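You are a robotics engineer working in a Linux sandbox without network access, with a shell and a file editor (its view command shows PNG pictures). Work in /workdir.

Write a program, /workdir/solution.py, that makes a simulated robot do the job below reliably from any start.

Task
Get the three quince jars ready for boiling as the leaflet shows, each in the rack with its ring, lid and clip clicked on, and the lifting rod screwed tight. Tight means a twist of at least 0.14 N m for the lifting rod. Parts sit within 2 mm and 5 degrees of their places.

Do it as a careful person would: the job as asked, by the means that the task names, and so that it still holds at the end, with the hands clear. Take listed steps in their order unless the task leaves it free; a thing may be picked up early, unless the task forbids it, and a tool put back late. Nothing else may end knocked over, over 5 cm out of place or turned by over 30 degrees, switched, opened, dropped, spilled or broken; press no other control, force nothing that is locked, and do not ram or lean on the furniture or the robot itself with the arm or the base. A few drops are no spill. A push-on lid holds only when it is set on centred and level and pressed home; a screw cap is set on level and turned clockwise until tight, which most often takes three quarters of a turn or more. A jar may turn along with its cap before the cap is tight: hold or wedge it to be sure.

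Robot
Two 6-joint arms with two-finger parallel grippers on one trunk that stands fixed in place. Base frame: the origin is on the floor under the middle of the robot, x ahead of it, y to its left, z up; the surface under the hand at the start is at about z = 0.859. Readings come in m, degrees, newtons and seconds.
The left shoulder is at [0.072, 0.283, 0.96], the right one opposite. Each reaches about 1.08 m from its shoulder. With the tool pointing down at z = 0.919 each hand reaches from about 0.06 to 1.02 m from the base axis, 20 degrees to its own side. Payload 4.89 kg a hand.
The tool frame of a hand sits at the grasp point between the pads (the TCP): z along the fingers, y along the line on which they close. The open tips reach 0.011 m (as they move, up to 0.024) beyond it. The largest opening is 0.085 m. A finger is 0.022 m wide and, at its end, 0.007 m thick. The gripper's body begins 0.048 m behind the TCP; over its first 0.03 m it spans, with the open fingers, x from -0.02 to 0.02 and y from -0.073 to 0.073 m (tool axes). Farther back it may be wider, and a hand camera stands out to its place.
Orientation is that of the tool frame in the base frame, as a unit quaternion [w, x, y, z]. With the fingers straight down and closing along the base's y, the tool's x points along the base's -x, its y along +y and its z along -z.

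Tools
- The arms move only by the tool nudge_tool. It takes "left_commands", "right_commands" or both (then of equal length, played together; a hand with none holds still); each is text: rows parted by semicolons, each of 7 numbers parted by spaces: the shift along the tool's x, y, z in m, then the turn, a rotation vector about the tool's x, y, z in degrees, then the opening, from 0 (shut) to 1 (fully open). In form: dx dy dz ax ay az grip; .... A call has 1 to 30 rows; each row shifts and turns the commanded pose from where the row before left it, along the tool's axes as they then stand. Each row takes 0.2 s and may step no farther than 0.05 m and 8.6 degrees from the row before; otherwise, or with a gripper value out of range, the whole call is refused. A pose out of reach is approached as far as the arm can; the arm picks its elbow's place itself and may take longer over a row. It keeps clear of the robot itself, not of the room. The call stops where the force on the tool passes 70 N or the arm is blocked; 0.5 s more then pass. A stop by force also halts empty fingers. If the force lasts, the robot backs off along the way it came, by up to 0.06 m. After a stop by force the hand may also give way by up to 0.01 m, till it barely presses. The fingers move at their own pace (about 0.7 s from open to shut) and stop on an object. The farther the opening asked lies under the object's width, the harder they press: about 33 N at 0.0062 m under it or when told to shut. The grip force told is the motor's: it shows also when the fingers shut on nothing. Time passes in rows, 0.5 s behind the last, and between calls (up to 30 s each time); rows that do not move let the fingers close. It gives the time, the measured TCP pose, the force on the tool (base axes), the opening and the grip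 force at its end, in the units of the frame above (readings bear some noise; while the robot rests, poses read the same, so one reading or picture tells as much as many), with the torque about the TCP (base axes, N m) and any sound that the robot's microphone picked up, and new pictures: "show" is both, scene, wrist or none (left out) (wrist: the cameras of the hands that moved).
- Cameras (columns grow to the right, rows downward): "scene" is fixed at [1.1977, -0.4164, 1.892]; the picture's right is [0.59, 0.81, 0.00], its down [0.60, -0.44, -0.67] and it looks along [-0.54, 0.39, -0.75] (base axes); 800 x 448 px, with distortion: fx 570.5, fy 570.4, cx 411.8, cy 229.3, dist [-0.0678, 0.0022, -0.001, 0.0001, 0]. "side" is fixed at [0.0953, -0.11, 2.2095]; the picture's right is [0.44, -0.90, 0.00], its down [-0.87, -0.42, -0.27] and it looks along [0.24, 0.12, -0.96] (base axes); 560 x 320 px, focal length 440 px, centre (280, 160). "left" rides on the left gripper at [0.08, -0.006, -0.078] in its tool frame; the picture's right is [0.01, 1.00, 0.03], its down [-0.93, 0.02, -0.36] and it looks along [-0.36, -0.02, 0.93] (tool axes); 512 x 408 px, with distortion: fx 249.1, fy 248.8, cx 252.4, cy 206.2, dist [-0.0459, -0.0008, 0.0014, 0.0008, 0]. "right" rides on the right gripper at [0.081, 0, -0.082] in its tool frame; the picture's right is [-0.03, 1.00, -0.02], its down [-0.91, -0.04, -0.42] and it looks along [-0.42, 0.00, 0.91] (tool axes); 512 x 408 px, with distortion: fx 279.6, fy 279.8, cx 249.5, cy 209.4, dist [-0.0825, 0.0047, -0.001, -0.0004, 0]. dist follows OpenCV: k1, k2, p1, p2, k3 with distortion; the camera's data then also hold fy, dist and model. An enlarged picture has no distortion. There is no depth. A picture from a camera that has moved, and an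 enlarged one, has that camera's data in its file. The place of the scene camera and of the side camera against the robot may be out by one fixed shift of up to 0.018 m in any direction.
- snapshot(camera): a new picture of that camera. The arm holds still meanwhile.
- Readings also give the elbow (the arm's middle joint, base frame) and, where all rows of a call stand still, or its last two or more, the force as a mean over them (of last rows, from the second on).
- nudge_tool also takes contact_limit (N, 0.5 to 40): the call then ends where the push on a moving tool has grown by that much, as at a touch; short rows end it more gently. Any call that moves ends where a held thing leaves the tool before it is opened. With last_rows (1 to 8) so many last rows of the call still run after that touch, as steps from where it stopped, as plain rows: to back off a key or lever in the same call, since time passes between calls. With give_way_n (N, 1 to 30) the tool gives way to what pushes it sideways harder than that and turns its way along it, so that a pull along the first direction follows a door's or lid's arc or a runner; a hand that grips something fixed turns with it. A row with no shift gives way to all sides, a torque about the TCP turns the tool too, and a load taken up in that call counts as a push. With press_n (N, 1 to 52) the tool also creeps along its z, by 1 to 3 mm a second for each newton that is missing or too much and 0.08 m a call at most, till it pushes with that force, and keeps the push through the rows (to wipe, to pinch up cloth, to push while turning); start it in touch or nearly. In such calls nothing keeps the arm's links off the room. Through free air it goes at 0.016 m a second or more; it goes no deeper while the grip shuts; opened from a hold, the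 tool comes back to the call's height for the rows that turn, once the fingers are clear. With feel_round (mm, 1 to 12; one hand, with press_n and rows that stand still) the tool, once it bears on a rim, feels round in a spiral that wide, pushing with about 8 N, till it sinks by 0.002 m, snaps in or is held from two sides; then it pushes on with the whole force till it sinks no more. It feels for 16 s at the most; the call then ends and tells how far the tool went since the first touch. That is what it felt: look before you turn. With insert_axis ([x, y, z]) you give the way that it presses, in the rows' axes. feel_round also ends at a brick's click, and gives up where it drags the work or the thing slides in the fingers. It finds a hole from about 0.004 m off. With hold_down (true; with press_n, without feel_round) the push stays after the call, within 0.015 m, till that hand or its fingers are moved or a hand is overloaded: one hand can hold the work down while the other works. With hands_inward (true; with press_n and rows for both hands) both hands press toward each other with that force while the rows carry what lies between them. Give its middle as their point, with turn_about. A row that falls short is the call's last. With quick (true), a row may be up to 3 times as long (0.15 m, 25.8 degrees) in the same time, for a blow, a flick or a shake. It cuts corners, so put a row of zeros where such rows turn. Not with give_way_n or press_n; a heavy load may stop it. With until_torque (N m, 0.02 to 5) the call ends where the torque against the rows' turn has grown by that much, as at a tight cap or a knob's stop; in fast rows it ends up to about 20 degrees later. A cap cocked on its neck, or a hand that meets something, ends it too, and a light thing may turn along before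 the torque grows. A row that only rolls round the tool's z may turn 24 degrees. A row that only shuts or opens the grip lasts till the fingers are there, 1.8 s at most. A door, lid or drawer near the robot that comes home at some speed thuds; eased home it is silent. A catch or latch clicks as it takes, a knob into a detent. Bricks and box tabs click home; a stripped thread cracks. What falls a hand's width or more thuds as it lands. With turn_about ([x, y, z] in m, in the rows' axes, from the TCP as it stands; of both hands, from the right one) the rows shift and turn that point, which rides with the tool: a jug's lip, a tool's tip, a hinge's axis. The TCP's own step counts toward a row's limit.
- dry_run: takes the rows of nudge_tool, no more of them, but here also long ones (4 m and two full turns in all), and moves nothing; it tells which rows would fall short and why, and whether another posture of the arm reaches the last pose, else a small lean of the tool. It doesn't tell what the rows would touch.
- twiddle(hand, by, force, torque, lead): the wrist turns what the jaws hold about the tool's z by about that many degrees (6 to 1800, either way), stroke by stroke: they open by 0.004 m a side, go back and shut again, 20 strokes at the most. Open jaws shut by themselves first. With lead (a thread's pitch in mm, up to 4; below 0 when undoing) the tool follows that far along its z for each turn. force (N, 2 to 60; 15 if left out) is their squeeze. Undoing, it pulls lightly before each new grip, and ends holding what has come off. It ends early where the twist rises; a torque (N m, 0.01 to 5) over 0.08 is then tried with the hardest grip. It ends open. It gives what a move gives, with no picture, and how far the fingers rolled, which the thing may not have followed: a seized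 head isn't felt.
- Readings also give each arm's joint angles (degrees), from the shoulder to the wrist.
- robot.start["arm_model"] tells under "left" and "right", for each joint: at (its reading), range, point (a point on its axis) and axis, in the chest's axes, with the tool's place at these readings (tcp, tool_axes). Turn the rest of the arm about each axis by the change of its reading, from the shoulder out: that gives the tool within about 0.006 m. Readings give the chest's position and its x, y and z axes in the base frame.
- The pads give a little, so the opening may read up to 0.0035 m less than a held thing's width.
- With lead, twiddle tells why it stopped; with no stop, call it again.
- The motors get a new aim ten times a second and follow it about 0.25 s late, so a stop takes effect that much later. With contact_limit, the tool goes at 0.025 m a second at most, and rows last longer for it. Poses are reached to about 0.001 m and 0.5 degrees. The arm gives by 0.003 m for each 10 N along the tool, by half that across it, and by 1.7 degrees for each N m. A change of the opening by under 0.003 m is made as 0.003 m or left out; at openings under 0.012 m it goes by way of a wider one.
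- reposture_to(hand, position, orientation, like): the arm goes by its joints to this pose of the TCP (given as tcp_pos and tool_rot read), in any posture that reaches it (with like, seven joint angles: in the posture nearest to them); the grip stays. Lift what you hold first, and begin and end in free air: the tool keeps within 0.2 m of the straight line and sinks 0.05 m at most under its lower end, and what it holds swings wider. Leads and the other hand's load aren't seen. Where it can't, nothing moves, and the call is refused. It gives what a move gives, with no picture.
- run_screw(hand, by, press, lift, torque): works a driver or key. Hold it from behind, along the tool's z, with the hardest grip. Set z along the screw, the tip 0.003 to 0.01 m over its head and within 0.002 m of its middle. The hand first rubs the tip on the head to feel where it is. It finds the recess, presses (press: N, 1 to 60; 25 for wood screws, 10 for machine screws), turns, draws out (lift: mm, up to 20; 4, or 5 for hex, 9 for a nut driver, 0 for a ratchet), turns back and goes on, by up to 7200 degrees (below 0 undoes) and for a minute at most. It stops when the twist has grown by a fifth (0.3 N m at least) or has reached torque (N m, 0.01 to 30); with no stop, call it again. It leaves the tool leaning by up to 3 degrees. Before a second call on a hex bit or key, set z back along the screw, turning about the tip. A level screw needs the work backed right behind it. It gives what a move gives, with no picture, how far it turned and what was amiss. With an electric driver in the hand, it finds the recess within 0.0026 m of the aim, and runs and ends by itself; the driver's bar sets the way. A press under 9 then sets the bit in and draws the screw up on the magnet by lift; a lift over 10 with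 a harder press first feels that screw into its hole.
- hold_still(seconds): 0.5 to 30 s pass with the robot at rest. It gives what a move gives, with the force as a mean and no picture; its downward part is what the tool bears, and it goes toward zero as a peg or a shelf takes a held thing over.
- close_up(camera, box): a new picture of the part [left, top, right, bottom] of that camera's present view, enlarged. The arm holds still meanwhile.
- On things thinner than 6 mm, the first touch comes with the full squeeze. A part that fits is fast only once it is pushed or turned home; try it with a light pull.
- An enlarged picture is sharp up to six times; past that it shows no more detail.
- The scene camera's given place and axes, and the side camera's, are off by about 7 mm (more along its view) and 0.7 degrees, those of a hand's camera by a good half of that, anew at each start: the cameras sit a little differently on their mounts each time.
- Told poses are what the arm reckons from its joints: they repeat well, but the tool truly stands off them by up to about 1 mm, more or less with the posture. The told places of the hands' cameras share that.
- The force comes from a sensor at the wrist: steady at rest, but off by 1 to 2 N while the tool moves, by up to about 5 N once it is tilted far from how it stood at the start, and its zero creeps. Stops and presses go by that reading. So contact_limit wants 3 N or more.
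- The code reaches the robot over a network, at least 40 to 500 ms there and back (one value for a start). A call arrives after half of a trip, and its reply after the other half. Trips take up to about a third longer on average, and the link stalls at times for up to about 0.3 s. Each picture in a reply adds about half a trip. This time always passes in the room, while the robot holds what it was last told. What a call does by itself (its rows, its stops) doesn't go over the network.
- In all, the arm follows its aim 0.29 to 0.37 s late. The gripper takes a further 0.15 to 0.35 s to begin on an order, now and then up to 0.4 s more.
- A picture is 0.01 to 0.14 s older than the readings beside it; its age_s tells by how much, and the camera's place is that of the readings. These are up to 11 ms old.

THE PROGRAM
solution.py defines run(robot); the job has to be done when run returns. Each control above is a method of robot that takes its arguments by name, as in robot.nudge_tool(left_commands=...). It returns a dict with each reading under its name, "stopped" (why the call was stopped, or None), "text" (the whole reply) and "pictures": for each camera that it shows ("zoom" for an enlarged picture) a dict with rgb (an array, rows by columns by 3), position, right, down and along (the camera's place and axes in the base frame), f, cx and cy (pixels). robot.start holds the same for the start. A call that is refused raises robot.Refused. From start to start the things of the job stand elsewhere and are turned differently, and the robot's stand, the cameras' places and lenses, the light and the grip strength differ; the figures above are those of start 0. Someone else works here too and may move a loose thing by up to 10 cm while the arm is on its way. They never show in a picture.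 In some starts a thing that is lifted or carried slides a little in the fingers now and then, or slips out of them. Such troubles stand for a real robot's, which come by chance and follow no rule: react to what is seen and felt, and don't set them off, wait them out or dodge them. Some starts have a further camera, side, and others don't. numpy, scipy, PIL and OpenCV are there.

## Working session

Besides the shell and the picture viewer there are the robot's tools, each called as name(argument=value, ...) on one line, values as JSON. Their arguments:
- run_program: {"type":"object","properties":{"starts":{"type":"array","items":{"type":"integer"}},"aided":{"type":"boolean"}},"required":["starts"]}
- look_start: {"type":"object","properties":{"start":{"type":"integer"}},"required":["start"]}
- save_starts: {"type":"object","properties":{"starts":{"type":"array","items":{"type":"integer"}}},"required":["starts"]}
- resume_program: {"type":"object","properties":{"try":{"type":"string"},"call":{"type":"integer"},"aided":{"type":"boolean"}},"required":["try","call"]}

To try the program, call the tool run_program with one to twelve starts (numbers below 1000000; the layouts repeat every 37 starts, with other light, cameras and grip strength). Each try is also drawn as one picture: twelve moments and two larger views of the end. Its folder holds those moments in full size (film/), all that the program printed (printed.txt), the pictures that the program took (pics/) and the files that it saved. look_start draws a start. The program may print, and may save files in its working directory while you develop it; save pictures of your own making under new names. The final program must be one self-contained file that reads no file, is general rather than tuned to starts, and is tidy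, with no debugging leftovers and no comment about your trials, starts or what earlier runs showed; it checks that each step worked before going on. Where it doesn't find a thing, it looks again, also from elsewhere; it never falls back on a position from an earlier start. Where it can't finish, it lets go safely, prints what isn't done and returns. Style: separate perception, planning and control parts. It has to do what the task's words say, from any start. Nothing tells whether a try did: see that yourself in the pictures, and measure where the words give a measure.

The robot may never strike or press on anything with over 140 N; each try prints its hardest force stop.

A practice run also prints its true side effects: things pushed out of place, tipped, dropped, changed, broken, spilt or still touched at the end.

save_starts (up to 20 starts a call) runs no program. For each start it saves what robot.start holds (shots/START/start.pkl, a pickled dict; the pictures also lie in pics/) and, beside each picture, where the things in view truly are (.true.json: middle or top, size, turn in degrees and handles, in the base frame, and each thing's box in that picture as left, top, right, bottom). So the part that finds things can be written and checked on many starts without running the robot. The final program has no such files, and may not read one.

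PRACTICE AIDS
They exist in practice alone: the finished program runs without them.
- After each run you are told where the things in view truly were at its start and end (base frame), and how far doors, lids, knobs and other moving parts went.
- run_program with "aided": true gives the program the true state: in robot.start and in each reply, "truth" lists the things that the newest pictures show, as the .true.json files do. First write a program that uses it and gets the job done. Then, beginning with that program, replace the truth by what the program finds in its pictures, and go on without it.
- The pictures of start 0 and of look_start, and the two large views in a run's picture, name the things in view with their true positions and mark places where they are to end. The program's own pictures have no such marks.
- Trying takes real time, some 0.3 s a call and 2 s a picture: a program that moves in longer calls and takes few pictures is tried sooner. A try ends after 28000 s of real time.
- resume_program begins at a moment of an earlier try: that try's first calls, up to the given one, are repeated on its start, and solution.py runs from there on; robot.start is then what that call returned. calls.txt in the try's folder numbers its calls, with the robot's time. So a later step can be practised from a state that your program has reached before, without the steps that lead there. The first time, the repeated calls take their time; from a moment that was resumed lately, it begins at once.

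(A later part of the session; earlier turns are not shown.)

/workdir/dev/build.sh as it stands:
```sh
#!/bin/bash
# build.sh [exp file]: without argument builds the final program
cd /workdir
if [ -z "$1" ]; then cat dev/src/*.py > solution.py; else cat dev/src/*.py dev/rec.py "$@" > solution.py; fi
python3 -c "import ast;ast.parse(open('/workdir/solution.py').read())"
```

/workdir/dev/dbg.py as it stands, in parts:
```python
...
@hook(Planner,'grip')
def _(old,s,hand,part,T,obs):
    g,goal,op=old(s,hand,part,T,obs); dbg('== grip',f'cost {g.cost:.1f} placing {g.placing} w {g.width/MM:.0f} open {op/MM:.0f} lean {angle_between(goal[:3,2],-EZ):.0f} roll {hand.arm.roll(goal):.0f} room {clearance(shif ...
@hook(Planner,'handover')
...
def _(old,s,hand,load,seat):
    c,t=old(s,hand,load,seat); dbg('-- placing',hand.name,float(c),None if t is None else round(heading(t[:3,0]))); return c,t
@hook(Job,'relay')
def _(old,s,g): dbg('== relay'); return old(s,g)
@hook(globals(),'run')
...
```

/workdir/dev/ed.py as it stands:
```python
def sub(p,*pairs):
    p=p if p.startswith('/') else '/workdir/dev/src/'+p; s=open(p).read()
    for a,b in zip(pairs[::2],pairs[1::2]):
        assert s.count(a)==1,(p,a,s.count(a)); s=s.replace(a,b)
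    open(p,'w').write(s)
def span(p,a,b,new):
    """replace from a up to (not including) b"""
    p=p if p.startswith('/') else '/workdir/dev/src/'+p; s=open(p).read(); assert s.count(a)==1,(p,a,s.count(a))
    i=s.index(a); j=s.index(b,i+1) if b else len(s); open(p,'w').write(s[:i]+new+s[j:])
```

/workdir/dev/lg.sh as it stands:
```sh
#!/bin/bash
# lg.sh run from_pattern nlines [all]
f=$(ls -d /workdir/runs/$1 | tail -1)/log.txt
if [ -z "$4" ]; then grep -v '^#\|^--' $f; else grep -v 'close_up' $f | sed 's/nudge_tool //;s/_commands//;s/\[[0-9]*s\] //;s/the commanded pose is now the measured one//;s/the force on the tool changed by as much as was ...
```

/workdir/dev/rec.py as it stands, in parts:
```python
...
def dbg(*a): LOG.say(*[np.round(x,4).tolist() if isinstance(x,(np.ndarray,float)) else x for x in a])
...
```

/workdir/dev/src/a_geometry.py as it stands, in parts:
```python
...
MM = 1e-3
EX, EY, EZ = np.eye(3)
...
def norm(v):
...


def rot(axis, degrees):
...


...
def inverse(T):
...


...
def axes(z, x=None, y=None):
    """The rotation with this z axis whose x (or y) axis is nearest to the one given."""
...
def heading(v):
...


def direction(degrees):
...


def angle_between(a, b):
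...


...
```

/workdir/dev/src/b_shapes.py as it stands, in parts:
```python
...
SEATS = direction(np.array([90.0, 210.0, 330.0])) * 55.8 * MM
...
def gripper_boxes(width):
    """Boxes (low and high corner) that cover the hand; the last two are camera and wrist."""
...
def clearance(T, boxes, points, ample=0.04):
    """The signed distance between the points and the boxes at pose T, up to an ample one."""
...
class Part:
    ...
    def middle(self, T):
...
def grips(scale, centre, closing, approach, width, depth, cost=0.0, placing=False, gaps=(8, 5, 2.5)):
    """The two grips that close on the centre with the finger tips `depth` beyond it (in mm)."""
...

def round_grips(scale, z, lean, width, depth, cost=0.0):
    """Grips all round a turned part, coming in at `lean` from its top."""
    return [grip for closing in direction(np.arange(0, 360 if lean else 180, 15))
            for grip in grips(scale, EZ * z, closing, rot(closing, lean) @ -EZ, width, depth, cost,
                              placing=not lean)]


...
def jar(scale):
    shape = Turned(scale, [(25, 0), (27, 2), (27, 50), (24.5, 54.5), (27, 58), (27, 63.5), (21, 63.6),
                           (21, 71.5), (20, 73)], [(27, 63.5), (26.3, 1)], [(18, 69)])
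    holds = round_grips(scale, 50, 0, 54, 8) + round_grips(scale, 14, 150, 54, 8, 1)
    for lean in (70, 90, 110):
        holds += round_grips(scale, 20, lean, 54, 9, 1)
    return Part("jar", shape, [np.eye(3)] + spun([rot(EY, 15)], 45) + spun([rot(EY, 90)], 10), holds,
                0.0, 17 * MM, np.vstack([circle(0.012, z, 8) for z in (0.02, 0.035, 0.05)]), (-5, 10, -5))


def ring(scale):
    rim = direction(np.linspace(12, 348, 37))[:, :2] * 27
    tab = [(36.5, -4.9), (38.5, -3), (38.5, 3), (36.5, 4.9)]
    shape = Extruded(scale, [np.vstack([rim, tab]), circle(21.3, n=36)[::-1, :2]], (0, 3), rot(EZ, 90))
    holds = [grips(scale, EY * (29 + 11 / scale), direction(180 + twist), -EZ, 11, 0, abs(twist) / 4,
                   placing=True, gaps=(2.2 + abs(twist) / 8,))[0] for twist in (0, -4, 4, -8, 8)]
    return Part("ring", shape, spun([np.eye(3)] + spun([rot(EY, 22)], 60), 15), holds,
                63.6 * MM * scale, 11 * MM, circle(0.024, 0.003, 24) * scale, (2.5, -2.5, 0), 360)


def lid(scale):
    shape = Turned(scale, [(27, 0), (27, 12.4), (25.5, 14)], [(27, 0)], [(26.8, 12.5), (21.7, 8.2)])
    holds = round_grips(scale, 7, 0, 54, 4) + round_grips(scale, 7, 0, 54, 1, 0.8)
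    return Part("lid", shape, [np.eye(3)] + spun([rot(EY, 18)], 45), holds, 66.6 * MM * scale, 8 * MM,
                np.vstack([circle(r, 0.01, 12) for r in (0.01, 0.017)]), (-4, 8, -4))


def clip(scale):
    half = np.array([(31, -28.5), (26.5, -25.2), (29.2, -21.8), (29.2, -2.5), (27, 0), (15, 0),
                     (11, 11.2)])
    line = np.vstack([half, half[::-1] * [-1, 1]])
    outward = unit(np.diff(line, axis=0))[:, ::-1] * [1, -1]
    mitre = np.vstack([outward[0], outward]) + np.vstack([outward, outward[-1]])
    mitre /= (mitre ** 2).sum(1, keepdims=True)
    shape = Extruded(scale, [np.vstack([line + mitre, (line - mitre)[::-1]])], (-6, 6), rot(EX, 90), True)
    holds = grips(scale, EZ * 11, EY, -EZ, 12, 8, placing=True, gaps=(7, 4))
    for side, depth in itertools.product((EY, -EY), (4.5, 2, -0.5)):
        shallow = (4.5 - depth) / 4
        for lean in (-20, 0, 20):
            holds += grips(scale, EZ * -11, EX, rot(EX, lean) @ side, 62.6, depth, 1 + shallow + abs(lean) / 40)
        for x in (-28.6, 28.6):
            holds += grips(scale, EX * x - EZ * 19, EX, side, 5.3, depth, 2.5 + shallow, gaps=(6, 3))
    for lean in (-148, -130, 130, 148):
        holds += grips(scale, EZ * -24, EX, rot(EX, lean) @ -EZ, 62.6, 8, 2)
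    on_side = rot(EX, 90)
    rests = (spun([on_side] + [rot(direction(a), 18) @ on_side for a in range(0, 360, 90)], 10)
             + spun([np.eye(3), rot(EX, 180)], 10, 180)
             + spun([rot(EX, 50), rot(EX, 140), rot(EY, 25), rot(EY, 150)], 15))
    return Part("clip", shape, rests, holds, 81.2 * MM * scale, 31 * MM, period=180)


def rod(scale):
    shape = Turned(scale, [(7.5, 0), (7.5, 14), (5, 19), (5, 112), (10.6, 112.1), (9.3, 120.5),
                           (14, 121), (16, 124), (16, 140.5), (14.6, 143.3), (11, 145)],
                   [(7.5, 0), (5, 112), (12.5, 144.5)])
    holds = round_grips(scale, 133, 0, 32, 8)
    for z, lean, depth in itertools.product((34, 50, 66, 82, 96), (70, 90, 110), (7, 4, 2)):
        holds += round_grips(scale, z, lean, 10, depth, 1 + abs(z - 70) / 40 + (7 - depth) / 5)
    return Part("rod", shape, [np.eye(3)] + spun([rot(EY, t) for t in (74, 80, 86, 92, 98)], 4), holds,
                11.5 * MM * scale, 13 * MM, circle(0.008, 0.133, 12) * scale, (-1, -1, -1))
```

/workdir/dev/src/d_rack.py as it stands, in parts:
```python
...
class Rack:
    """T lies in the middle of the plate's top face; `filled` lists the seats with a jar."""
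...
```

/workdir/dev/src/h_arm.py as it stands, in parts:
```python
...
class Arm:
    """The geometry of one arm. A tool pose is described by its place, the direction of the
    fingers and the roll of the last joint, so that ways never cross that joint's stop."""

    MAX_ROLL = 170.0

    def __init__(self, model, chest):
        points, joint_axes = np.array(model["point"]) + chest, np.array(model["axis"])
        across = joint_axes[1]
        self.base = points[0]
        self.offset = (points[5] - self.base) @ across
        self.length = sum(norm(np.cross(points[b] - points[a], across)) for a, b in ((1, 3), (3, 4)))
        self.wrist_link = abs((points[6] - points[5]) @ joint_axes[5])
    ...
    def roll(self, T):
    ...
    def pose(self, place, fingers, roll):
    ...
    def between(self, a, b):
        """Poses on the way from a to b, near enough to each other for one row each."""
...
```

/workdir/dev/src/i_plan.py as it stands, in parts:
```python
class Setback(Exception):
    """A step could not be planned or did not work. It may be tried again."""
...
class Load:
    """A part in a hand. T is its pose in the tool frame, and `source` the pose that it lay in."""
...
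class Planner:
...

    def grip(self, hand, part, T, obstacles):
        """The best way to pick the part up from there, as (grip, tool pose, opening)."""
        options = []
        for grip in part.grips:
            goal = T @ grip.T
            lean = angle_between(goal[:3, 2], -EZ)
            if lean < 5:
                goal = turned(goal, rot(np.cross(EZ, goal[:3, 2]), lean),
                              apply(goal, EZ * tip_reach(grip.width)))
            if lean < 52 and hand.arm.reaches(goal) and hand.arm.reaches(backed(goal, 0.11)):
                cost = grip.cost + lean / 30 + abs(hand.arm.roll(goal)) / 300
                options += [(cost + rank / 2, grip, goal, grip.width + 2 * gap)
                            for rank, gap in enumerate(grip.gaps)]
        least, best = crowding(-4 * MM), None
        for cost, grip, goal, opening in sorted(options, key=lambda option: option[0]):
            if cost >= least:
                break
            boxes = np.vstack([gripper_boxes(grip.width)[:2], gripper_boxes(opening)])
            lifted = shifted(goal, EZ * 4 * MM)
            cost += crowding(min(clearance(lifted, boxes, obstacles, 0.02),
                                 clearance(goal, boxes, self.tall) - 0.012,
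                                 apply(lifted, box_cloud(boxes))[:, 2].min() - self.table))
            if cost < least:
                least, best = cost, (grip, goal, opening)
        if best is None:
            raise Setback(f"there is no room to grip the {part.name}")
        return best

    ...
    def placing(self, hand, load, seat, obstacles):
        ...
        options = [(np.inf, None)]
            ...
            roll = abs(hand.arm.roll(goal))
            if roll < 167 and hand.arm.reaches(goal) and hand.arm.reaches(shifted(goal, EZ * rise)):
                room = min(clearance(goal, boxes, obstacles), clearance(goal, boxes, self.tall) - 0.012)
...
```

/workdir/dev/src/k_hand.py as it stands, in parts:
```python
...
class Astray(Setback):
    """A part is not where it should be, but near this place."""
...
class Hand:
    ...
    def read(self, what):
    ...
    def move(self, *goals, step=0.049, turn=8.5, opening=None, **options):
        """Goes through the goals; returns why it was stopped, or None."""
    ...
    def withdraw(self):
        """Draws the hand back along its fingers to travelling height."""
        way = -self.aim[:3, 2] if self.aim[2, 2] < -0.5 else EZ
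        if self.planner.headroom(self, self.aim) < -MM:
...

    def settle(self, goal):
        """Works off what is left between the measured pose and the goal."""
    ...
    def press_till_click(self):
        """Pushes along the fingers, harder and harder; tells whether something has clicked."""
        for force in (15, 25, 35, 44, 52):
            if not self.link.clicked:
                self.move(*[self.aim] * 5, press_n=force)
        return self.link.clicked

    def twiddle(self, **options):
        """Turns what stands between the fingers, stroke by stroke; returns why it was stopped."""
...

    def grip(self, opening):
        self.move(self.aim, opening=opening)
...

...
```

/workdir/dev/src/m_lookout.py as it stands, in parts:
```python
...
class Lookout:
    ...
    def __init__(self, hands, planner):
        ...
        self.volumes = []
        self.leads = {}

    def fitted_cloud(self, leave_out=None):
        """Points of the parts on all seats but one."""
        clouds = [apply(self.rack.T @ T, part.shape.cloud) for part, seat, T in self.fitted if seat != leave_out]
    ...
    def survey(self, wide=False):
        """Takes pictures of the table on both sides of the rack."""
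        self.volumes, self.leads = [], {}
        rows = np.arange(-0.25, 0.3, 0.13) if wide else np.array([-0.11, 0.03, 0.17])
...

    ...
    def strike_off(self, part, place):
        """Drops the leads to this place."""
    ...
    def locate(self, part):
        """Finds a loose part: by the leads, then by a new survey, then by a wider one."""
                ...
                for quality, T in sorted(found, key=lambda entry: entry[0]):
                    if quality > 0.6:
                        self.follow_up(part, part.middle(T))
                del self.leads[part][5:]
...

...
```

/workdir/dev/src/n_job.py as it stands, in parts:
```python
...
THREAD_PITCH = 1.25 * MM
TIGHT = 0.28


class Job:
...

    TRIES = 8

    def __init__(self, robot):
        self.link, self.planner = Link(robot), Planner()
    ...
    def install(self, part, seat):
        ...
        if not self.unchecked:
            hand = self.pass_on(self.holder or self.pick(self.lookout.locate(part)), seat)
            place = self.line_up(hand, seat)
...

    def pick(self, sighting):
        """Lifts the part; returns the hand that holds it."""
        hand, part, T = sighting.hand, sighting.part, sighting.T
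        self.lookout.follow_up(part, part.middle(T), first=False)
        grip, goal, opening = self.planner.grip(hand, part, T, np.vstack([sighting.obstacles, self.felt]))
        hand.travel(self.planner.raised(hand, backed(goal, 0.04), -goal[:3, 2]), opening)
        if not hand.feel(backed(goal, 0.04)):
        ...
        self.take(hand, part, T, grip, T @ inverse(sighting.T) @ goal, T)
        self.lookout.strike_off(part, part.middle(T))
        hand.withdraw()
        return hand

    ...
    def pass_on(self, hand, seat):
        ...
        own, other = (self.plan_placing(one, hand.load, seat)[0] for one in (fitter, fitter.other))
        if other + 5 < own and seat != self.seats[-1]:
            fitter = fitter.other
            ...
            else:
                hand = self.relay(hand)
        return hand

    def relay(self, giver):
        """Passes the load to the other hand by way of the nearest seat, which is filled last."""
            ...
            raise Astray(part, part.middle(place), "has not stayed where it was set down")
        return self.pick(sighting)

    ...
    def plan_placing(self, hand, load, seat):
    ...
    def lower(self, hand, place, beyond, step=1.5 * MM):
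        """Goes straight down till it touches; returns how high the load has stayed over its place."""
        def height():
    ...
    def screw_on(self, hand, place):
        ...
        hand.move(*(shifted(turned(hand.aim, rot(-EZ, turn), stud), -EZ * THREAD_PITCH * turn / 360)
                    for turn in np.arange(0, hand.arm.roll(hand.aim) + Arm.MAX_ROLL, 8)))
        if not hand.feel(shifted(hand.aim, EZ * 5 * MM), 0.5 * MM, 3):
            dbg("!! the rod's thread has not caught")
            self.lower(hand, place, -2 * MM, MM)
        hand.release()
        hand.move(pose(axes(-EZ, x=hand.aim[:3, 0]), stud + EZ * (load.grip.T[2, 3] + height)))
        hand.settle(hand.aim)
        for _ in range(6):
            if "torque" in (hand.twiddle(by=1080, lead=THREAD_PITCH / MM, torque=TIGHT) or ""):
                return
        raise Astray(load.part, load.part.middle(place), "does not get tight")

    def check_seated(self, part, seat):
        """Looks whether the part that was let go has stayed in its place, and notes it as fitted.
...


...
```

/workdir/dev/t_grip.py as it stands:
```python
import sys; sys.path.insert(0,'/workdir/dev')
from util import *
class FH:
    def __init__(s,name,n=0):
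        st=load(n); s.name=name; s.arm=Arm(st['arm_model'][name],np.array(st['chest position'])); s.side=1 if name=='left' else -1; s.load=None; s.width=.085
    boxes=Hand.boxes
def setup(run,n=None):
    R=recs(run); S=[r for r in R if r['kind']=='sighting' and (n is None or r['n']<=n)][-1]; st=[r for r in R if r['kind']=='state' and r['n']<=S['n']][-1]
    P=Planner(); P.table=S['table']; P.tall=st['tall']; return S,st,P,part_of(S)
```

```bash
cd /workdir && python3 - <<'E'
import sys; sys.path.insert(0,'dev')
from ed import *
sub('h_arm.py','MAX_ROLL = 170.0','MAX_ROLL = 173.5')
sub('b_shapes.py','''    holds = [grips(scale, EY * (29 + 11 / scale), direction(180 + twist), -EZ, 11, 0, abs(twist) / 4,
                   placing=True, gaps=(2.2 + abs(twist) / 8,))[0] for twist in (0, -4, 4, -8, 8)]
''','''    holds = [grips(scale, EY * (29 + 11 / scale), direction(turn + twist), -EZ, 11, 0,
                   cost + abs(twist) / 4, placing=True, gaps=(2.2 + abs(twist) / 8,))[0]
             for turn, cost in ((180, 0), (0, 3)) for twist in (0, -4, 4, -8, 8)]
''','''def round_grips(scale, z, lean, width, depth, cost=0.0):''','''def round_grips(scale, z, lean, width, depth, cost=0.0, placing=False):''',
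'''            for grip in grips(scale, EZ * z, closing, rot(closing, lean) @ -EZ, width, depth, cost,
                              placing=not lean)]''','''            for grip in grips(scale, EZ * z, closing, rot(closing, lean) @ -EZ, width, depth, cost,
                              placing)]''',
'''    holds = round_grips(scale, 50, 0, 54, 8) + round_grips(scale, 14, 150, 54, 8, 1)
''','''    holds = (round_grips(scale, 50, 0, 54, 8, placing=True)
             + round_grips(scale, 50, 20, 54, 8, 1, placing=True)
             + round_grips(scale, 14, 150, 54, 8, 1))
''','''    holds = round_grips(scale, 7, 0, 54, 4) + round_grips(scale, 7, 0, 54, 1, 0.8)
''','''    holds = [grip for lean, depth, cost in ((0, 4, 0), (0, 1, 0.8), (14, 2, 1))
             for grip in round_grips(scale, 7, lean, 54, depth, cost, placing=True)]
''','''    holds = grips(scale, EZ * 11, EY, -EZ, 12, 8, placing=True, gaps=(7, 4))
''','''    holds = [grip for lean in (0, -14, 14, -28, 28)
             for grip in grips(scale, EZ * 11, EY, rot(EY, lean) @ -EZ, 12, 8 - abs(lean) / 9,
                               abs(lean) / 14, placing=True, gaps=(7, 4))]
''','round_grips(scale, 133, 0, 32, 8)','round_grips(scale, 133, 0, 32, 8, placing=True)')
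sub('i_plan.py','''    def grip(self, hand, part, T, obstacles):
        """The best way to pick the part up from there, as (grip, tool pose, opening)."""''','''    def grip(self, hand, part, T, obstacles, later_cost):
        """The best way to pick the part up from there, as (grip, tool pose, opening).
        `later_cost` tells how awkward a grip will be for fitting the part."""''',
'''            if cost < least:
                least, best = cost, (grip, goal, opening)
''','''            if cost < least:
                cost += later_cost(grip)
            if cost < least:
                least, best = cost, (grip, goal, opening)
''','if roll < 167 and','if roll < 171 and')
sub('n_job.py','self.pick(self.lookout.locate(part))','self.pick(self.lookout.locate(part), seat)','''    def pick(self, sighting):
        """Lifts the part; returns the hand that holds it."""
''','''    def pick(self, sighting, seat):
        """Lifts the part that is to go on this seat; returns the hand that holds it."""
        def later_cost(grip):
            load = Load(part, grip, inverse(grip.T), grip.width, T)
            return min(self.plan_placing(hand, load, seat)[0], self.DETOUR) if grip.placing else 1

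''','''        grip, goal, opening = self.planner.grip(hand, part, T, np.vstack([sighting.obstacles, self.felt]))
''','''        obstacles = np.vstack([sighting.obstacles, self.felt])
        grip, goal, opening = self.planner.grip(hand, part, T, obstacles, later_cost)
''','    TRIES = 8\n','    TRIES = 8\n    DETOUR = 5\n','if other + 5 < own','if other + self.DETOUR < own',
'hand = self.relay(hand)','hand = self.relay(hand, seat)','def relay(self, giver):','def relay(self, giver, seat):','return self.pick(sighting)','return self.pick(sighting, seat)',
'''hand.arm.roll(hand.aim) + Arm.MAX_ROLL, 8)))''','''hand.arm.roll(hand.aim) + 165, 8)))''',
'''            dbg("!! the rod's thread has not caught")
            self.lower(hand, place, -2 * MM, MM)
''','''            raise Setback("the rod's thread has not caught")
''')
span('n_job.py','        hand.move(pose(axes(-EZ, x=hand.aim','    def check_seated','''        hand.move(pose(axes(-EZ, x=hand.aim[:3, 0]), stud + EZ * (load.grip.T[2, 3] + height)))
        hand.settle(hand.aim)
        for _ in range(6):
            if hand.twiddle(by=1080, lead=THREAD_PITCH / MM, torque=SNUG) and hand.tighten(TIGHT):
                return
        raise Astray(load.part, load.part.middle(place), "does not get tight")

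''')
sub('n_job.py','TIGHT = 0.28\n','SNUG = 0.1\nTIGHT = 0.26\n')
sub('k_hand.py','''        """Pushes along the fingers, harder and harder; tells whether something has clicked."""''','''        """Pushes down, harder and harder; tells whether something has clicked."""''',
'self.move(*[self.aim] * 5, press_n=force)','self.move(*[self.aim] * 5, press_n=force, insert_axis=(-self.aim[2, :3]).tolist())',
'''    def grip(self, opening):''','''    def tighten(self, twist):
        """Turns what stands between the fingers clockwise, bearing down on it so that its base
        can't turn along, and lets go; tells whether it came to this twist."""
        opening = self.opening
        self.move(*self.arm.between(self.aim, self.arm.pose(self.aim[:3, 3], -EZ, 45)))
        self.grip(0)
        self.move(*[self.aim] * 5, press_n=12)
        rest, tight = self.read("torque")[2], False
        for _ in range(6):
            if not tight:
                missing = twist - abs(self.read("torque")[2] - rest)
                stopped = self.move(self.aim @ pose(rot(EZ, 15)), turn=0.75, press_n=12,
                                    until_torque=max(missing, 0.03))
                tight = bool(re.search("torque|twist", stopped or ""))
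        self.grip(opening)
        return tight

    def grip(self, opening):''',
'''        """Draws the hand back along its fingers to travelling height."""
        way = -self.aim[:3, 2] if self.aim[2, 2] < -0.5 else EZ''','''        """Goes to travelling height: back along the fingers, or straight up with a load."""
        way = -self.aim[:3, 2] if self.aim[2, 2] < -0.5 and not self.load else EZ''')
sub('m_lookout.py','''        self.leads = {}

''','''        self.leads = {}
        self.vacated = []

''','self.volumes, self.leads = [], {}','self.volumes, self.leads, self.vacated = [], {}, []',
'''                    if quality > 0.6:
''','''                    if quality > 0.6 and all(norm((part.middle(T) - p)[:2]) > 0.015 for p in self.vacated):
''')
sub('n_job.py','''        self.lookout.strike_off(part, part.middle(T))
''','''        self.lookout.strike_off(part, part.middle(T))
        self.lookout.vacated.append(part.middle(T))
''')
D='/workdir/dev/dbg.py'
sub(D,"def _(old,s,hand,part,T,obs):\n    g,goal,op=old(s,hand,part,T,obs)","def _(old,s,hand,part,T,obs,lc):\n    g,goal,op=old(s,hand,part,T,obs,lc)","def _(old,s,g): dbg('== relay'); return old(s,g)","def _(old,s,*a): dbg('== relay'); return old(s,*a)",
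"dbg('-- placing',hand.name,float(c),None if t is None else round(heading(t[:3,0])))","s.holder and dbg('-- placing',hand.name,float(c),None if t is None else round(heading(t[:3,0])))")
E
dev/build.sh dev/dbg.py; grep -rh "until_torque" runs/*/log.txt | grep STOP | cut -c1-420 | head -3
python3 - <<'E'
import sys; sys.path.insert(0,'/workdir/dev')
from t_grip import *
for run,h,n,seat in (('018_start25','right',None,0),('018_start15','left',None,0),('018_start26','right',515,0),('018_start26','left',200,0)):
    S,st,P,part=setup(run,n); H=FH(h); rk=Rack(*st['rack']); sp=rk.T@pose(p=SEATS[seat]*rk.scale+EZ*part.seat)
    t=time.time(); g,goal,op=P.grip(H,part,S['T'],S['obstacles'],lambda g:min(5,P.placing(H,Load(part,g,inverse(g.T),0,0),sp,np.empty((0,3)))[0]) if g.placing else 1)
    print(run,part.name,g.cost,g.placing,angle_between(goal[:3,2],-EZ),H.arm.roll(goal),clearance(goal,gripper_boxes(op),P.tall),time.time()-t)
E
```

```text
018_start25 ring 2.0 True 0.0 -170.81244572748656 0.04 0.0666353702545166
018_start15 clip 1.0 True 14.082061341943568 25.341592262289836 0.015849948136975097 0.10233306884765625
018_start26 lid 1 True 14.159708039048573 29.1961735344775 0.04 2.4677517414093018
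018_start26 jar 0.0 True 0.0 4.19785254191858 0.04 0.15926623344421387
```

```bash
cd /workdir && python3 - <<'E'
import sys; sys.path.insert(0,'dev')
from ed import *
sub('k_hand.py','tight = bool(re.search("torque|twist", stopped or ""))','tight = stopped is not None')
E
dev/build.sh dev/dbg.py
```

```text
(no output)
```

run_program(starts=[26,15,25,3,27,8,1,6], aided=true)

```text
start 26: the program ran to its end; ended at 2286 s after 953 calls; force stops 0; side effects: none; picture: runs/020_start26/film.png
truly, at the start (base frame, m): bottling rack middle [0.707, 0.122, 0.875], turned 6.0 degrees; bottling jar middle [0.574, 0.363, 0.909], turned -66.0 degrees; rubber ring middle [0.765, -0.03, 0.881], turned 22.0 degrees; glass lid middle [0.638, -0.032, 0.879], turned 97.0 degrees; bottling jar middle [0.652, 0.491, 0.909], turned 128.0 degrees; rubber ring middle [0.776, -0.116, 0.881], turned 28.0 degrees; glass lid middle [0.586, -0.107, 0.879], turned -17.0 degrees; bottling jar middle [0.643, 0.398, 0.909], turned -153.0 degrees; rubber ring middle [0.784, -0.203, 0.881], turned 26.0 degrees; glass lid middle [0.613, -0.261, 0.879], turned 58.0 degrees; spring clip middle [0.729, 0.56, 0.873], turned -109.0 degrees; spring clip middle [0.582, 0.469, 0.878], turned 23.0 degrees; spring clip middle [0.824, 0.381, 0.875], turned 128.0 degrees; lifting rod middle [0.563, 0.274, 0.878], turned -136.0 degrees; bottling rack right board middle [0.709, -0.122, 0.87], turned -84.0 degrees; bottling rack left board middle [0.667, 0.399, 0.881], turned -87.0 degrees
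truly, at the end (base frame, m): bottling rack middle [0.707, 0.122, 0.875], turned 6.0 degrees; bottling jar middle [0.662, 0.088, 0.905], turned -20.0 degrees; rubber ring middle [0.758, 0.104, 0.934], turned 95.0 degrees; glass lid middle [0.759, 0.098, 0.942], turned 127.0 degrees; bottling jar middle [0.758, 0.098, 0.905], turned 69.0 degrees; rubber ring middle [0.7, 0.182, 0.934], turned 97.0 degrees; glass lid middle [0.701, 0.178, 0.942], turned -31.0 degrees; bottling jar middle [0.701, 0.177, 0.905], turned -178.0 degrees; rubber ring middle [0.662, 0.094, 0.934], turned 97.0 degrees; glass lid middle [0.662, 0.088, 0.942], turned 89.0 degrees; spring clip middle [0.758, 0.098, 0.942], turned -174.0 degrees; spring clip middle [0.662, 0.088, 0.942], turned 6.0 degrees; spring clip middle [0.701, 0.177, 0.942], turned 6.0 degrees; lifting rod middle [0.707, 0.122, 0.953], turned -85.0 degrees; bottling rack left board middle [0.667, 0.399, 0.881], turned -87.0 degrees
All three jars are closed in the rack, and the lifting rod is tight.

start 15: the program ran to its end; ended at 1810 s after 917 calls; force stops 0; side effects: none; picture: runs/020_start15/film.png
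truly, at the start (base frame, m): bottling rack middle [0.551, 0.078, 0.882], turned -95.0 degrees; bottling jar middle [0.413, 0.406, 0.914], turned 33.0 degrees; rubber ring middle [0.564, -0.104, 0.89], turned 5.0 degrees; glass lid middle [0.426, -0.085, 0.887], turned -85.0 degrees; bottling jar middle [0.554, 0.445, 0.914], turned 81.0 degrees; rubber ring middle [0.57, -0.195, 0.89], turned -173.0 degrees; glass lid middle [0.388, -0.219, 0.887], turned -64.0 degrees; bottling jar middle [0.487, 0.381, 0.914], turned -150.0 degrees; rubber ring middle [0.576, -0.286, 0.89], turned -2.0 degrees; glass lid middle [0.484, -0.297, 0.887], turned -41.0 degrees; spring clip middle [0.64, 0.392, 0.884], turned 25.0 degrees; spring clip middle [0.365, 0.465, 0.885], turned -11.0 degrees; spring clip middle [0.601, 0.271, 0.901], turned -153.0 degrees; lifting rod middle [0.539, 0.254, 0.948], turned -136.0 degrees; bottling rack right board middle [0.502, -0.197, 0.878], turned -88.0 degrees; bottling rack left board middle [0.491, 0.363, 0.888], turned -86.0 degrees
truly, at the end (base frame, m): bottling rack middle [0.551, 0.078, 0.882], turned -95.0 degrees; bottling jar middle [0.529, 0.127, 0.91], turned 12.0 degrees; rubber ring middle [0.526, 0.034, 0.938], turned -2.0 degrees; glass lid middle [0.603, 0.072, 0.946], turned -115.0 degrees; bottling jar middle [0.521, 0.035, 0.91], turned 28.0 degrees; rubber ring middle [0.534, 0.126, 0.938], turned -6.0 degrees; glass lid middle [0.528, 0.127, 0.946], turned -56.0 degrees; bottling jar middle [0.604, 0.072, 0.91], turned -111.0 degrees; rubber ring middle [0.609, 0.072, 0.938], turned -4.0 degrees; glass lid middle [0.52, 0.035, 0.946], turned -7.0 degrees; spring clip middle [0.529, 0.127, 0.946], turned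 84.0 degrees; spring clip middle [0.521, 0.035, 0.946], turned 84.0 degrees; spring clip middle [0.604, 0.072, 0.946], turned 84.0 degrees; lifting rod middle [0.551, 0.078, 0.956], turned 178.0 degrees; bottling rack left board middle [0.491, 0.363, 0.888], turned -86.0 degrees; juice glass middle [0.6, 0.558, 0.909], turned 66.0 degrees
truly, parts that move: fondue fork drawer slides from 0 (shut) to 361 (open) mm: 0 at the start, 0 to 0 on the way, 0 at the end; linen drawer slides from 0 (shut) to 361 (open) mm: 0 at the start, 0 to 0 on the way, 0 at the end
Trying again: the clip does not go down over the lid.
Trying again: the left hand has no free way.
All three jars are closed in the rack, and the lifting rod is tight.

start 25: the program ran to its end; ended at 1654 s after 816 calls; force stops 0; side effects: none; picture: runs/020_start25/film.png
truly, at the start (base frame, m): bottling rack middle [0.611, -0.044, 0.884], turned -106.0 degrees; bottling jar middle [0.651, 0.247, 0.916], turned -102.0 degrees; rubber ring middle [0.664, -0.238, 0.89], turned -175.0 degrees; glass lid middle [0.494, -0.273, 0.888], turned -9.0 degrees; bottling jar middle [0.515, 0.254, 0.916], turned 161.0 degrees; rubber ring middle [0.663, -0.335, 0.89], turned -177.0 degrees; glass lid middle [0.48, -0.372, 0.888], turned 71.0 degrees; bottling jar middle [0.839, 0.202, 0.896], turned -99.0 degrees; rubber ring middle [0.658, -0.433, 0.89], turned 162.0 degrees; glass lid middle [0.522, -0.43, 0.888], turned 0.0 degrees; spring clip middle [0.478, 0.099, 0.89], turned -106.0 degrees; spring clip middle [0.766, 0.296, 0.887], turned -94.0 degrees; spring clip middle [0.587, 0.183, 0.887], turned -169.0 degrees; lifting rod middle [0.551, 0.349, 0.889], turned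 86.0 degrees; bottling rack left board middle [0.639, 0.218, 0.89], turned -101.0 degrees; bottling rack right board middle [0.595, -0.334, 0.879], turned -91.0 degrees
truly, at the end (base frame, m): bottling rack middle [0.61, -0.044, 0.884], turned -107.0 degrees; bottling jar middle [0.57, -0.081, 0.913], turned -104.0 degrees; rubber ring middle [0.668, -0.061, 0.941], turned -16.0 degrees; glass lid middle [0.598, 0.008, 0.949], turned -11.0 degrees; bottling jar middle [0.662, -0.06, 0.913], turned 179.0 degrees; rubber ring middle [0.576, -0.082, 0.941], turned -17.0 degrees; glass lid middle [0.662, -0.06, 0.949], turned 80.0 degrees; bottling jar middle [0.598, 0.008, 0.913], turned -52.0 degrees; rubber ring middle [0.603, 0.006, 0.941], turned -17.0 degrees; glass lid middle [0.569, -0.08, 0.949], turned 35.0 degrees; spring clip middle [0.598, 0.008, 0.949], turned 73.0 degrees; spring clip middle [0.57, -0.081, 0.949], turned 73.0 degrees; spring clip middle [0.662, -0.06, 0.949], turned 73.0 degrees; lifting rod middle [0.61, -0.044, 0.959], turned 93.0 degrees; bottling rack right board middle [0.595, -0.334, 0.879], turned -91.0 degrees; raclette cheese slice middle [0.529, 0.648, 0.877]
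truly, parts that move: fondue fork drawer slides from 0 (shut) to 361 (open) mm: 0 at the start, 0 to 0 on the way, 0 at the end; linen drawer slides from 0 (shut) to 361 (open) mm: 0 at the start, 0 to 0 on the way, 0 at the end
All three jars are closed in the rack, and the lifting rod is tight.

start 3: the program ran to its end; ended at 1969 s after 1006 calls; force stops 0; side effects: none; picture: runs/020_start3/film.png
truly, at the start (base frame, m): bottling rack middle [0.63, 0.146, 0.884], turned -24.0 degrees; bottling jar middle [0.574, 0.54, 0.917], turned -27.0 degrees; rubber ring middle [0.757, -0.026, 0.89], turned -179.0 degrees; glass lid middle [0.583, -0.008, 0.888], turned 155.0 degrees; bottling jar middle [0.634, 0.454, 0.917], turned 29.0 degrees; rubber ring middle [0.756, -0.126, 0.89], turned 15.0 degrees; glass lid middle [0.567, -0.145, 0.888], turned 85.0 degrees; bottling jar middle [0.767, 0.454, 0.917], turned 30.0 degrees; rubber ring middle [0.761, -0.21, 0.89], turned 6.0 degrees; glass lid middle [0.668, -0.185, 0.888], turned 71.0 degrees; spring clip middle [0.769, 0.54, 0.887], turned -160.0 degrees; spring clip middle [0.612, 0.319, 0.887], turned 124.0 degrees; spring clip middle [0.826, 0.287, 0.875], turned -69.0 degrees; lifting rod middle [0.527, 0.453, 0.889], turned -150.0 degrees; bottling rack left board middle [0.659, 0.431, 0.89], turned -82.0 degrees; bottling rack right board middle [0.689, -0.124, 0.879], turned -87.0 degrees
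truly, at the end (base frame, m): bottling rack middle [0.63, 0.146, 0.884], turned -25.0 degrees; bottling jar middle [0.663, 0.101, 0.913], turned -32.0 degrees; rubber ring middle [0.666, 0.107, 0.942], turned 66.0 degrees; glass lid middle [0.577, 0.142, 0.951], turned 149.0 degrees; bottling jar middle [0.654, 0.196, 0.913], turned 53.0 degrees; rubber ring middle [0.657, 0.201, 0.942], turned 66.0 degrees; glass lid middle [0.654, 0.196, 0.951], turned 123.0 degrees; bottling jar middle [0.576, 0.141, 0.913], turned 31.0 degrees; rubber ring middle [0.579, 0.146, 0.942], turned 64.0 degrees; glass lid middle [0.663, 0.1, 0.951], turned 96.0 degrees; spring clip middle [0.654, 0.196, 0.95], turned -25.0 degrees; spring clip middle [0.663, 0.101, 0.95], turned -25.0 degrees; spring clip middle [0.576, 0.141, 0.95], turned -24.0 degrees; lifting rod middle [0.63, 0.146, 0.961], turned -148.0 degrees; bottling rack left board middle [0.661, 0.43, 0.89], turned -83.0 degrees
Trying again: the lid slipped out of the fingers.
Trying again: the clip did not come between the fingers as planned.
Trying again: the clip did not come between the fingers as planned.
Trying again: the clip needs a new grip.
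Trying again: the clip did not come between the fingers as planned.
All three jars are closed in the rack, and the lifting rod is tight.

start 27: the program ran to its end; ended at 3685 s after 1994 calls; force stops 0; side effects: none; picture: runs/020_start27/film.png
truly, at the start (base frame, m): bottling rack middle [0.578, 0.169, 0.882], turned -83.0 degrees; bottling jar middle [0.555, 0.429, 0.915], turned 167.0 degrees; rubber ring middle [0.673, -0.002, 0.889], turned -21.0 degrees; glass lid middle [0.468, 0.012, 0.887], turned -154.0 degrees; bottling jar middle [0.501, 0.519, 0.915], turned 62.0 degrees; rubber ring middle [0.667, -0.093, 0.889], turned 180.0 degrees; glass lid middle [0.485, -0.059, 0.887], turned 131.0 degrees; bottling jar middle [0.722, 0.248, 0.894], turned 16.0 degrees; rubber ring middle [0.665, -0.174, 0.889], turned -179.0 degrees; glass lid middle [0.576, -0.156, 0.887], turned 30.0 degrees; spring clip middle [0.53, 0.317, 0.885], turned 69.0 degrees; spring clip middle [0.46, 0.415, 0.885], turned -152.0 degrees; spring clip middle [0.747, 0.309, 0.881], turned -88.0 degrees; lifting rod middle [0.643, 0.391, 0.892], turned -168.0 degrees; bottling rack left board middle [0.591, 0.428, 0.888], turned -88.0 degrees; bottling rack right board middle [0.601, -0.089, 0.878], turned -91.0 degrees
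truly, at the end (base frame, m): bottling rack middle [0.578, 0.169, 0.882], turned -83.0 degrees; bottling jar middle [0.634, 0.176, 0.911], turned 139.0 degrees; rubber ring middle [0.562, 0.119, 0.94], turned 8.0 degrees; glass lid middle [0.546, 0.214, 0.948], turned -131.0 degrees; bottling jar middle [0.546, 0.214, 0.911], turned 24.0 degrees; rubber ring middle [0.551, 0.214, 0.94], turned 7.0 degrees; glass lid middle [0.634, 0.176, 0.948], turned 100.0 degrees; bottling jar middle [0.556, 0.119, 0.911], turned 87.0 degrees; rubber ring middle [0.64, 0.176, 0.94], turned 7.0 degrees; glass lid middle [0.556, 0.119, 0.948], turned 42.0 degrees; spring clip middle [0.634, 0.176, 0.948], turned 96.0 degrees; spring clip middle [0.546, 0.214, 0.948], turned 97.0 degrees; spring clip middle [0.854, 0.213, 0.89], turned 160.0 degrees; lifting rod middle [0.643, 0.391, 0.892], turned -168.0 degrees; bottling rack left board middle [0.591, 0.428, 0.888], turned -88.0 degrees
truly, parts that move: fondue fork drawer slides from 0 (shut) to 361 (open) mm: 0 at the start, 0 to 0 on the way, 0 at the end; linen drawer slides from 0 (shut) to 361 (open) mm: 0 at the start, 0 to 0 on the way, 0 at the end; nutcracker lever turns from 0 (shut) to 62 (open) degrees: -0 at the start, -0 to -0 on the way, -0 at the end
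Trying again: the lid slipped out of the fingers.
Trying again: the clip slipped out of the fingers.
Trying again: there is no room to grip the clip.
Trying again: there is no room to grip the clip.
Trying again: the clip is no longer where it was.
Trying again: there is no room to grip the clip.
Giving up: no loose clip is to be seen.
Not fitted: clip, rod

start 8: the program ran to its end; ended at 1564 s after 846 calls; force stops 0; side effects: none; picture: runs/020_start8/film.png
truly, at the start (base frame, m): bottling rack middle [0.568, 0.108, 0.866], turned -82.0 degrees; bottling jar middle [0.449, 0.446, 0.898], turned -151.0 degrees; rubber ring middle [0.584, -0.095, 0.873], turned 169.0 degrees; glass lid middle [0.372, -0.038, 0.866], turned 79.0 degrees; bottling jar middle [0.556, 0.505, 0.898], turned -66.0 degrees; rubber ring middle [0.576, -0.183, 0.873], turned -11.0 degrees; glass lid middle [0.488, -0.153, 0.87], turned 180.0 degrees; bottling jar middle [0.621, 0.336, 0.898], turned 110.0 degrees; rubber ring middle [0.571, -0.269, 0.873], turned 169.0 degrees; glass lid middle [0.452, -0.274, 0.87], turned 164.0 degrees; spring clip middle [0.715, 0.389, 0.869], turned -41.0 degrees; spring clip middle [0.703, 0.275, 0.869], turned -118.0 degrees; spring clip middle [0.484, 0.504, 0.869], turned 169.0 degrees; lifting rod middle [0.494, 0.302, 0.873], turned -119.0 degrees; bottling rack left board middle [0.571, 0.376, 0.872], turned -99.0 degrees; bottling rack right board middle [0.511, -0.176, 0.862], turned -96.0 degrees
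truly, at the end (base frame, m): bottling rack middle [0.568, 0.108, 0.866], turned -82.0 degrees; bottling jar middle [0.535, 0.15, 0.894], turned 175.0 degrees; rubber ring middle [0.628, 0.116, 0.923], turned 9.0 degrees; glass lid middle [0.535, 0.15, 0.931], turned 133.0 degrees; bottling jar middle [0.548, 0.058, 0.894], turned -118.0 degrees; rubber ring middle [0.554, 0.058, 0.923], turned 8.0 degrees; glass lid middle [0.548, 0.057, 0.931], turned -146.0 degrees; bottling jar middle [0.622, 0.115, 0.894], turned 80.0 degrees; rubber ring middle [0.541, 0.151, 0.923], turned 8.0 degrees; glass lid middle [0.622, 0.115, 0.931], turned -178.0 degrees; spring clip middle [0.622, 0.115, 0.93], turned 98.0 degrees; spring clip middle [0.548, 0.058, 0.93], turned 98.0 degrees; spring clip middle [0.535, 0.15, 0.93], turned 99.0 degrees; lifting rod middle [0.568, 0.108, 0.941], turned 160.0 degrees; bottling rack left board middle [0.572, 0.376, 0.872], turned -99.0 degrees; hazelnut cup middle [0.654, -0.4, 0.889], turned -126.0 degrees
Trying again: the jar is no longer where it was.
Trying again: the rod could not be reached.
All three jars are closed in the rack, and the lifting rod is tight.

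start 1: the program ran to its end; ended at 729 s after 487 calls; force stops 0; side effects: none; picture: runs/020_start1/film.png
truly, at the start (base frame, m): bottling rack middle [0.562, -0.021, 0.882], turned 114.0 degrees; bottling jar middle [0.526, 0.246, 0.914], turned -36.0 degrees; rubber ring middle [0.584, -0.201, 0.889], turned 176.0 degrees; glass lid middle [0.384, -0.139, 0.882], turned 103.0 degrees; bottling jar middle [0.689, 0.335, 0.914], turned -114.0 degrees; rubber ring middle [0.57, -0.284, 0.889], turned -9.0 degrees; glass lid middle [0.428, -0.243, 0.886], turned 104.0 degrees; bottling jar middle [0.585, 0.323, 0.914], turned 99.0 degrees; rubber ring middle [0.556, -0.37, 0.889], turned 175.0 degrees; glass lid middle [0.375, -0.367, 0.886], turned -80.0 degrees; spring clip middle [0.427, 0.362, 0.885], turned -28.0 degrees; spring clip middle [0.466, 0.238, 0.885], turned 119.0 degrees; spring clip middle [0.695, 0.213, 0.885], turned -94.0 degrees; lifting rod middle [0.406, 0.178, 0.886], turned 176.0 degrees; bottling rack right board middle [0.508, -0.277, 0.878], turned -97.0 degrees; bottling rack left board middle [0.554, 0.257, 0.888], turned -93.0 degrees
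truly, at the end (base frame, m): bottling rack middle [0.562, -0.021, 0.882], turned 114.0 degrees; bottling jar middle [0.605, -0.051, 0.91], turned -67.0 degrees; rubber ring middle [0.584, -0.2, 0.889], turned 176.0 degrees; glass lid middle [0.384, -0.138, 0.882], turned 104.0 degrees; bottling jar middle [0.514, -0.043, 0.91], turned -135.0 degrees; rubber ring middle [0.57, -0.283, 0.889], turned -9.0 degrees; glass lid middle [0.428, -0.242, 0.886], turned 104.0 degrees; bottling jar middle [0.568, 0.031, 0.91], turned 58.0 degrees; rubber ring middle [0.552, -0.388, 0.888], turned 176.0 degrees; glass lid middle [0.375, -0.366, 0.886], turned -80.0 degrees; spring clip middle [0.427, 0.362, 0.885], turned -28.0 degrees; spring clip middle [0.466, 0.238, 0.885], turned 119.0 degrees; spring clip middle [0.695, 0.213, 0.885], turned -94.0 degrees; lifting rod middle [0.406, 0.178, 0.886], turned 176.0 degrees; bottling rack right board middle [0.508, -0.276, 0.878], turned -97.0 degrees; bottling rack left board middle [0.554, 0.257, 0.888], turned -93.0 degrees
Trying again: the ring does not go down on its seat.
Trying again: the ring does not go down on its seat.
Trying again: the ring needs a new grip.
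Trying again: the ring does not go down on its seat.
Trying again: the ring does not go down on its seat.
Trying again: the ring needs a new grip.
Trying again: the ring does not go down on its seat.
Trying again: the ring does not go down on its seat.
Giving up: too many tries have failed.
Not fitted: ring, ring, ring, lid, lid, lid, clip, clip, clip, rod

start 6: the program ran to its end; ended at 1587 s after 878 calls; force stops 0; side effects: none; picture: runs/020_start6/film.png
truly, at the start (base frame, m): bottling rack middle [0.579, 0.083, 0.869], turned -82.0 degrees; bottling jar middle [0.417, 0.439, 0.901], turned 123.0 degrees; rubber ring middle [0.677, -0.094, 0.875], turned 13.0 degrees; glass lid middle [0.48, -0.085, 0.872], turned -26.0 degrees; bottling jar middle [0.658, 0.413, 0.901], turned -135.0 degrees; rubber ring middle [0.679, -0.177, 0.875], turned -2.0 degrees; glass lid middle [0.49, -0.166, 0.872], turned 80.0 degrees; bottling jar middle [0.717, 0.337, 0.894], turned 102.0 degrees; rubber ring middle [0.687, -0.262, 0.875], turned -1.0 degrees; glass lid middle [0.577, -0.229, 0.872], turned -30.0 degrees; spring clip middle [0.482, 0.229, 0.86], turned -167.0 degrees; spring clip middle [0.56, 0.382, 0.871], turned -20.0 degrees; spring clip middle [0.655, 0.5, 0.871], turned 57.0 degrees; lifting rod middle [0.445, 0.338, 0.872], turned 115.0 degrees; bottling rack right board middle [0.612, -0.178, 0.864], turned -88.0 degrees; bottling rack left board middle [0.542, 0.395, 0.874], turned -81.0 degrees
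truly, at the end (base frame, m): bottling rack middle [0.579, 0.083, 0.869], turned -82.0 degrees; bottling jar middle [0.547, 0.124, 0.897], turned 76.0 degrees; rubber ring middle [0.565, 0.033, 0.924], turned 8.0 degrees; glass lid middle [0.632, 0.091, 0.932], turned -44.0 degrees; bottling jar middle [0.632, 0.091, 0.897], turned -167.0 degrees; rubber ring middle [0.638, 0.092, 0.924], turned 9.0 degrees; glass lid middle [0.547, 0.125, 0.932], turned 98.0 degrees; bottling jar middle [0.559, 0.033, 0.897], turned 80.0 degrees; rubber ring middle [0.552, 0.125, 0.924], turned 9.0 degrees; glass lid middle [0.56, 0.033, 0.932], turned 19.0 degrees; spring clip middle [0.559, 0.033, 0.932], turned 98.0 degrees; spring clip middle [0.547, 0.124, 0.932], turned 98.0 degrees; spring clip middle [0.632, 0.091, 0.932], turned 98.0 degrees; lifting rod middle [0.579, 0.083, 0.943], turned -12.0 degrees; bottling rack left board middle [0.542, 0.395, 0.874], turned -81.0 degrees
truly, parts that move: fondue fork drawer slides from 0 (shut) to 361 (open) mm: 0 at the start, 0 to 0 on the way, 0 at the end; linen drawer slides from 0 (shut) to 361 (open) mm: 0 at the start, 0 to 0 on the way, 0 at the end
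Trying again: the ring does not keep still in the fingers.
Trying again: the clip slipped out of the fingers.
All three jars are closed in the rack, and the lifting rod is tight.
```

```bash
cd /workdir; cp -r dev/src dev/old/src020
for s in 26 25 3; do W=250 dev/lg.sh 020_start$s '== rod' 400 all | sed -n '/twiddle/,$p' | grep -v "{'[a-z]*': [0-9]*}" | sed "s/{'hand.*0.1}//;s/the commanded pose now.*//;s/ p=[^ ]*//;s/ ff=[^ ]*//;s/ .. stopped.*//;s/'[a-z]*': 20,'press_n': 12,'until_torque'//" | cut -c1-210 | head -8; done
```

```text
#944 t=2139.3 twiddle  F=[0.1,-1.0,0.4] M=[0.16,-0.01,-0.01] w=0.0477 | fingers rolled: 890.0 / strokes: 6
#945 t=2208.5 twiddle  F=[0.3,-1.0,0.5] M=[0.15,0.02,-0.01] w=0.0477 | fingers rolled: 900.0 / strokes: 6
#946 t=2260.0 twiddle  F=[0.2,-0.6,0.4] M=[0.08,0.01,-0.03] w=0.0467 STOP: the twist at the wrist rose to the torque asked for | fingers rolled: 482.0 / strokes: 5 
#949 t=2268.7 {'left': 5,'press_n': 12} F=[-0.6,-0.9,10.7] M=[0.15,0.07,-0.04] w=0.0317
#950 t=2275.9 {'left': 21,'press_n': 12,'until_torque': np.float64(0.26)} F=[0.2,-0.9,1.6] M=[0.13,0.09,-0.13] w=0.0312 STOP: stopped in row 21 (left hand): the torque grew by the amount asked; 
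#806 t=1508.9 twiddle  F=[0.2,0.7,-0.4] M=[-0.07,0.01,0.01] w=0.0456 | fingers rolled: 890.0 / strokes: 6
#807 t=1575.9 twiddle  F=[0.5,0.0,-0.9] M=[0.02,0.06,0.02] w=0.0456 | fingers rolled: 900.0 / strokes: 6
#808 t=1627.2 twiddle  F=[0.3,0.3,-0.5] M=[-0.03,0.03,0.02] w=0.0456 STOP: the twist at the wrist rose to the torque asked for | fingers rolled: 481.0 / strokes: 
#811 t=1635.6 {'right': 5,'press_n': 12} F=[-1.2,-0.8,12.0] M=[0.02,0.22,0.05] w=0.0308
#812 t=1642.5 {: np.float64(0.26)} F=[-1.6,-0.5,11.6] M=[-0.09,0.18,0.27] w=0.0308
#813 t=1645.1 {: np.float64(0.03999999999999998)} F=[-0.3,0.3,-0.1] M=[0.05,-0.04,-0.2] w=0.0308 STOP: stopped in row 8 (right hand): the torque grew by the amount asked; 
#997 t=1847.8 twiddle  F=[-0.4,-0.1,0.5] M=[0.01,-0.04,0.0] w=0.0473 | fingers rolled: 890.0 / strokes: 6
#998 t=1912.7 twiddle  F=[-0.4,-0.4,0.1] M=[0.05,-0.05,0.0] w=0.0473 | fingers rolled: 900.0 / strokes: 6
#999 t=1949.5 twiddle  F=[0.1,0.0,0.4] M=[-0.01,0.03,0.02] w=0.0464 STOP: the twist at the wrist rose to the torque asked for | fingers rolled: 254.0 / strokes: 4 /
#1002 t=1954.4 {'left': 5,'press_n': 12} F=[-1.5,1.2,10.7] M=[0.08,0.11,0.01] w=0.0312
#1003 t=1960.7 {'left': 21,'press_n': 12,'until_torque': np.float64(0.26)} F=[0.2,0.3,0.8] M=[0.02,-0.02,-0.17] w=0.0312 STOP: stopped in row 21 (left hand): the torque grew by the amount asked; 
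```

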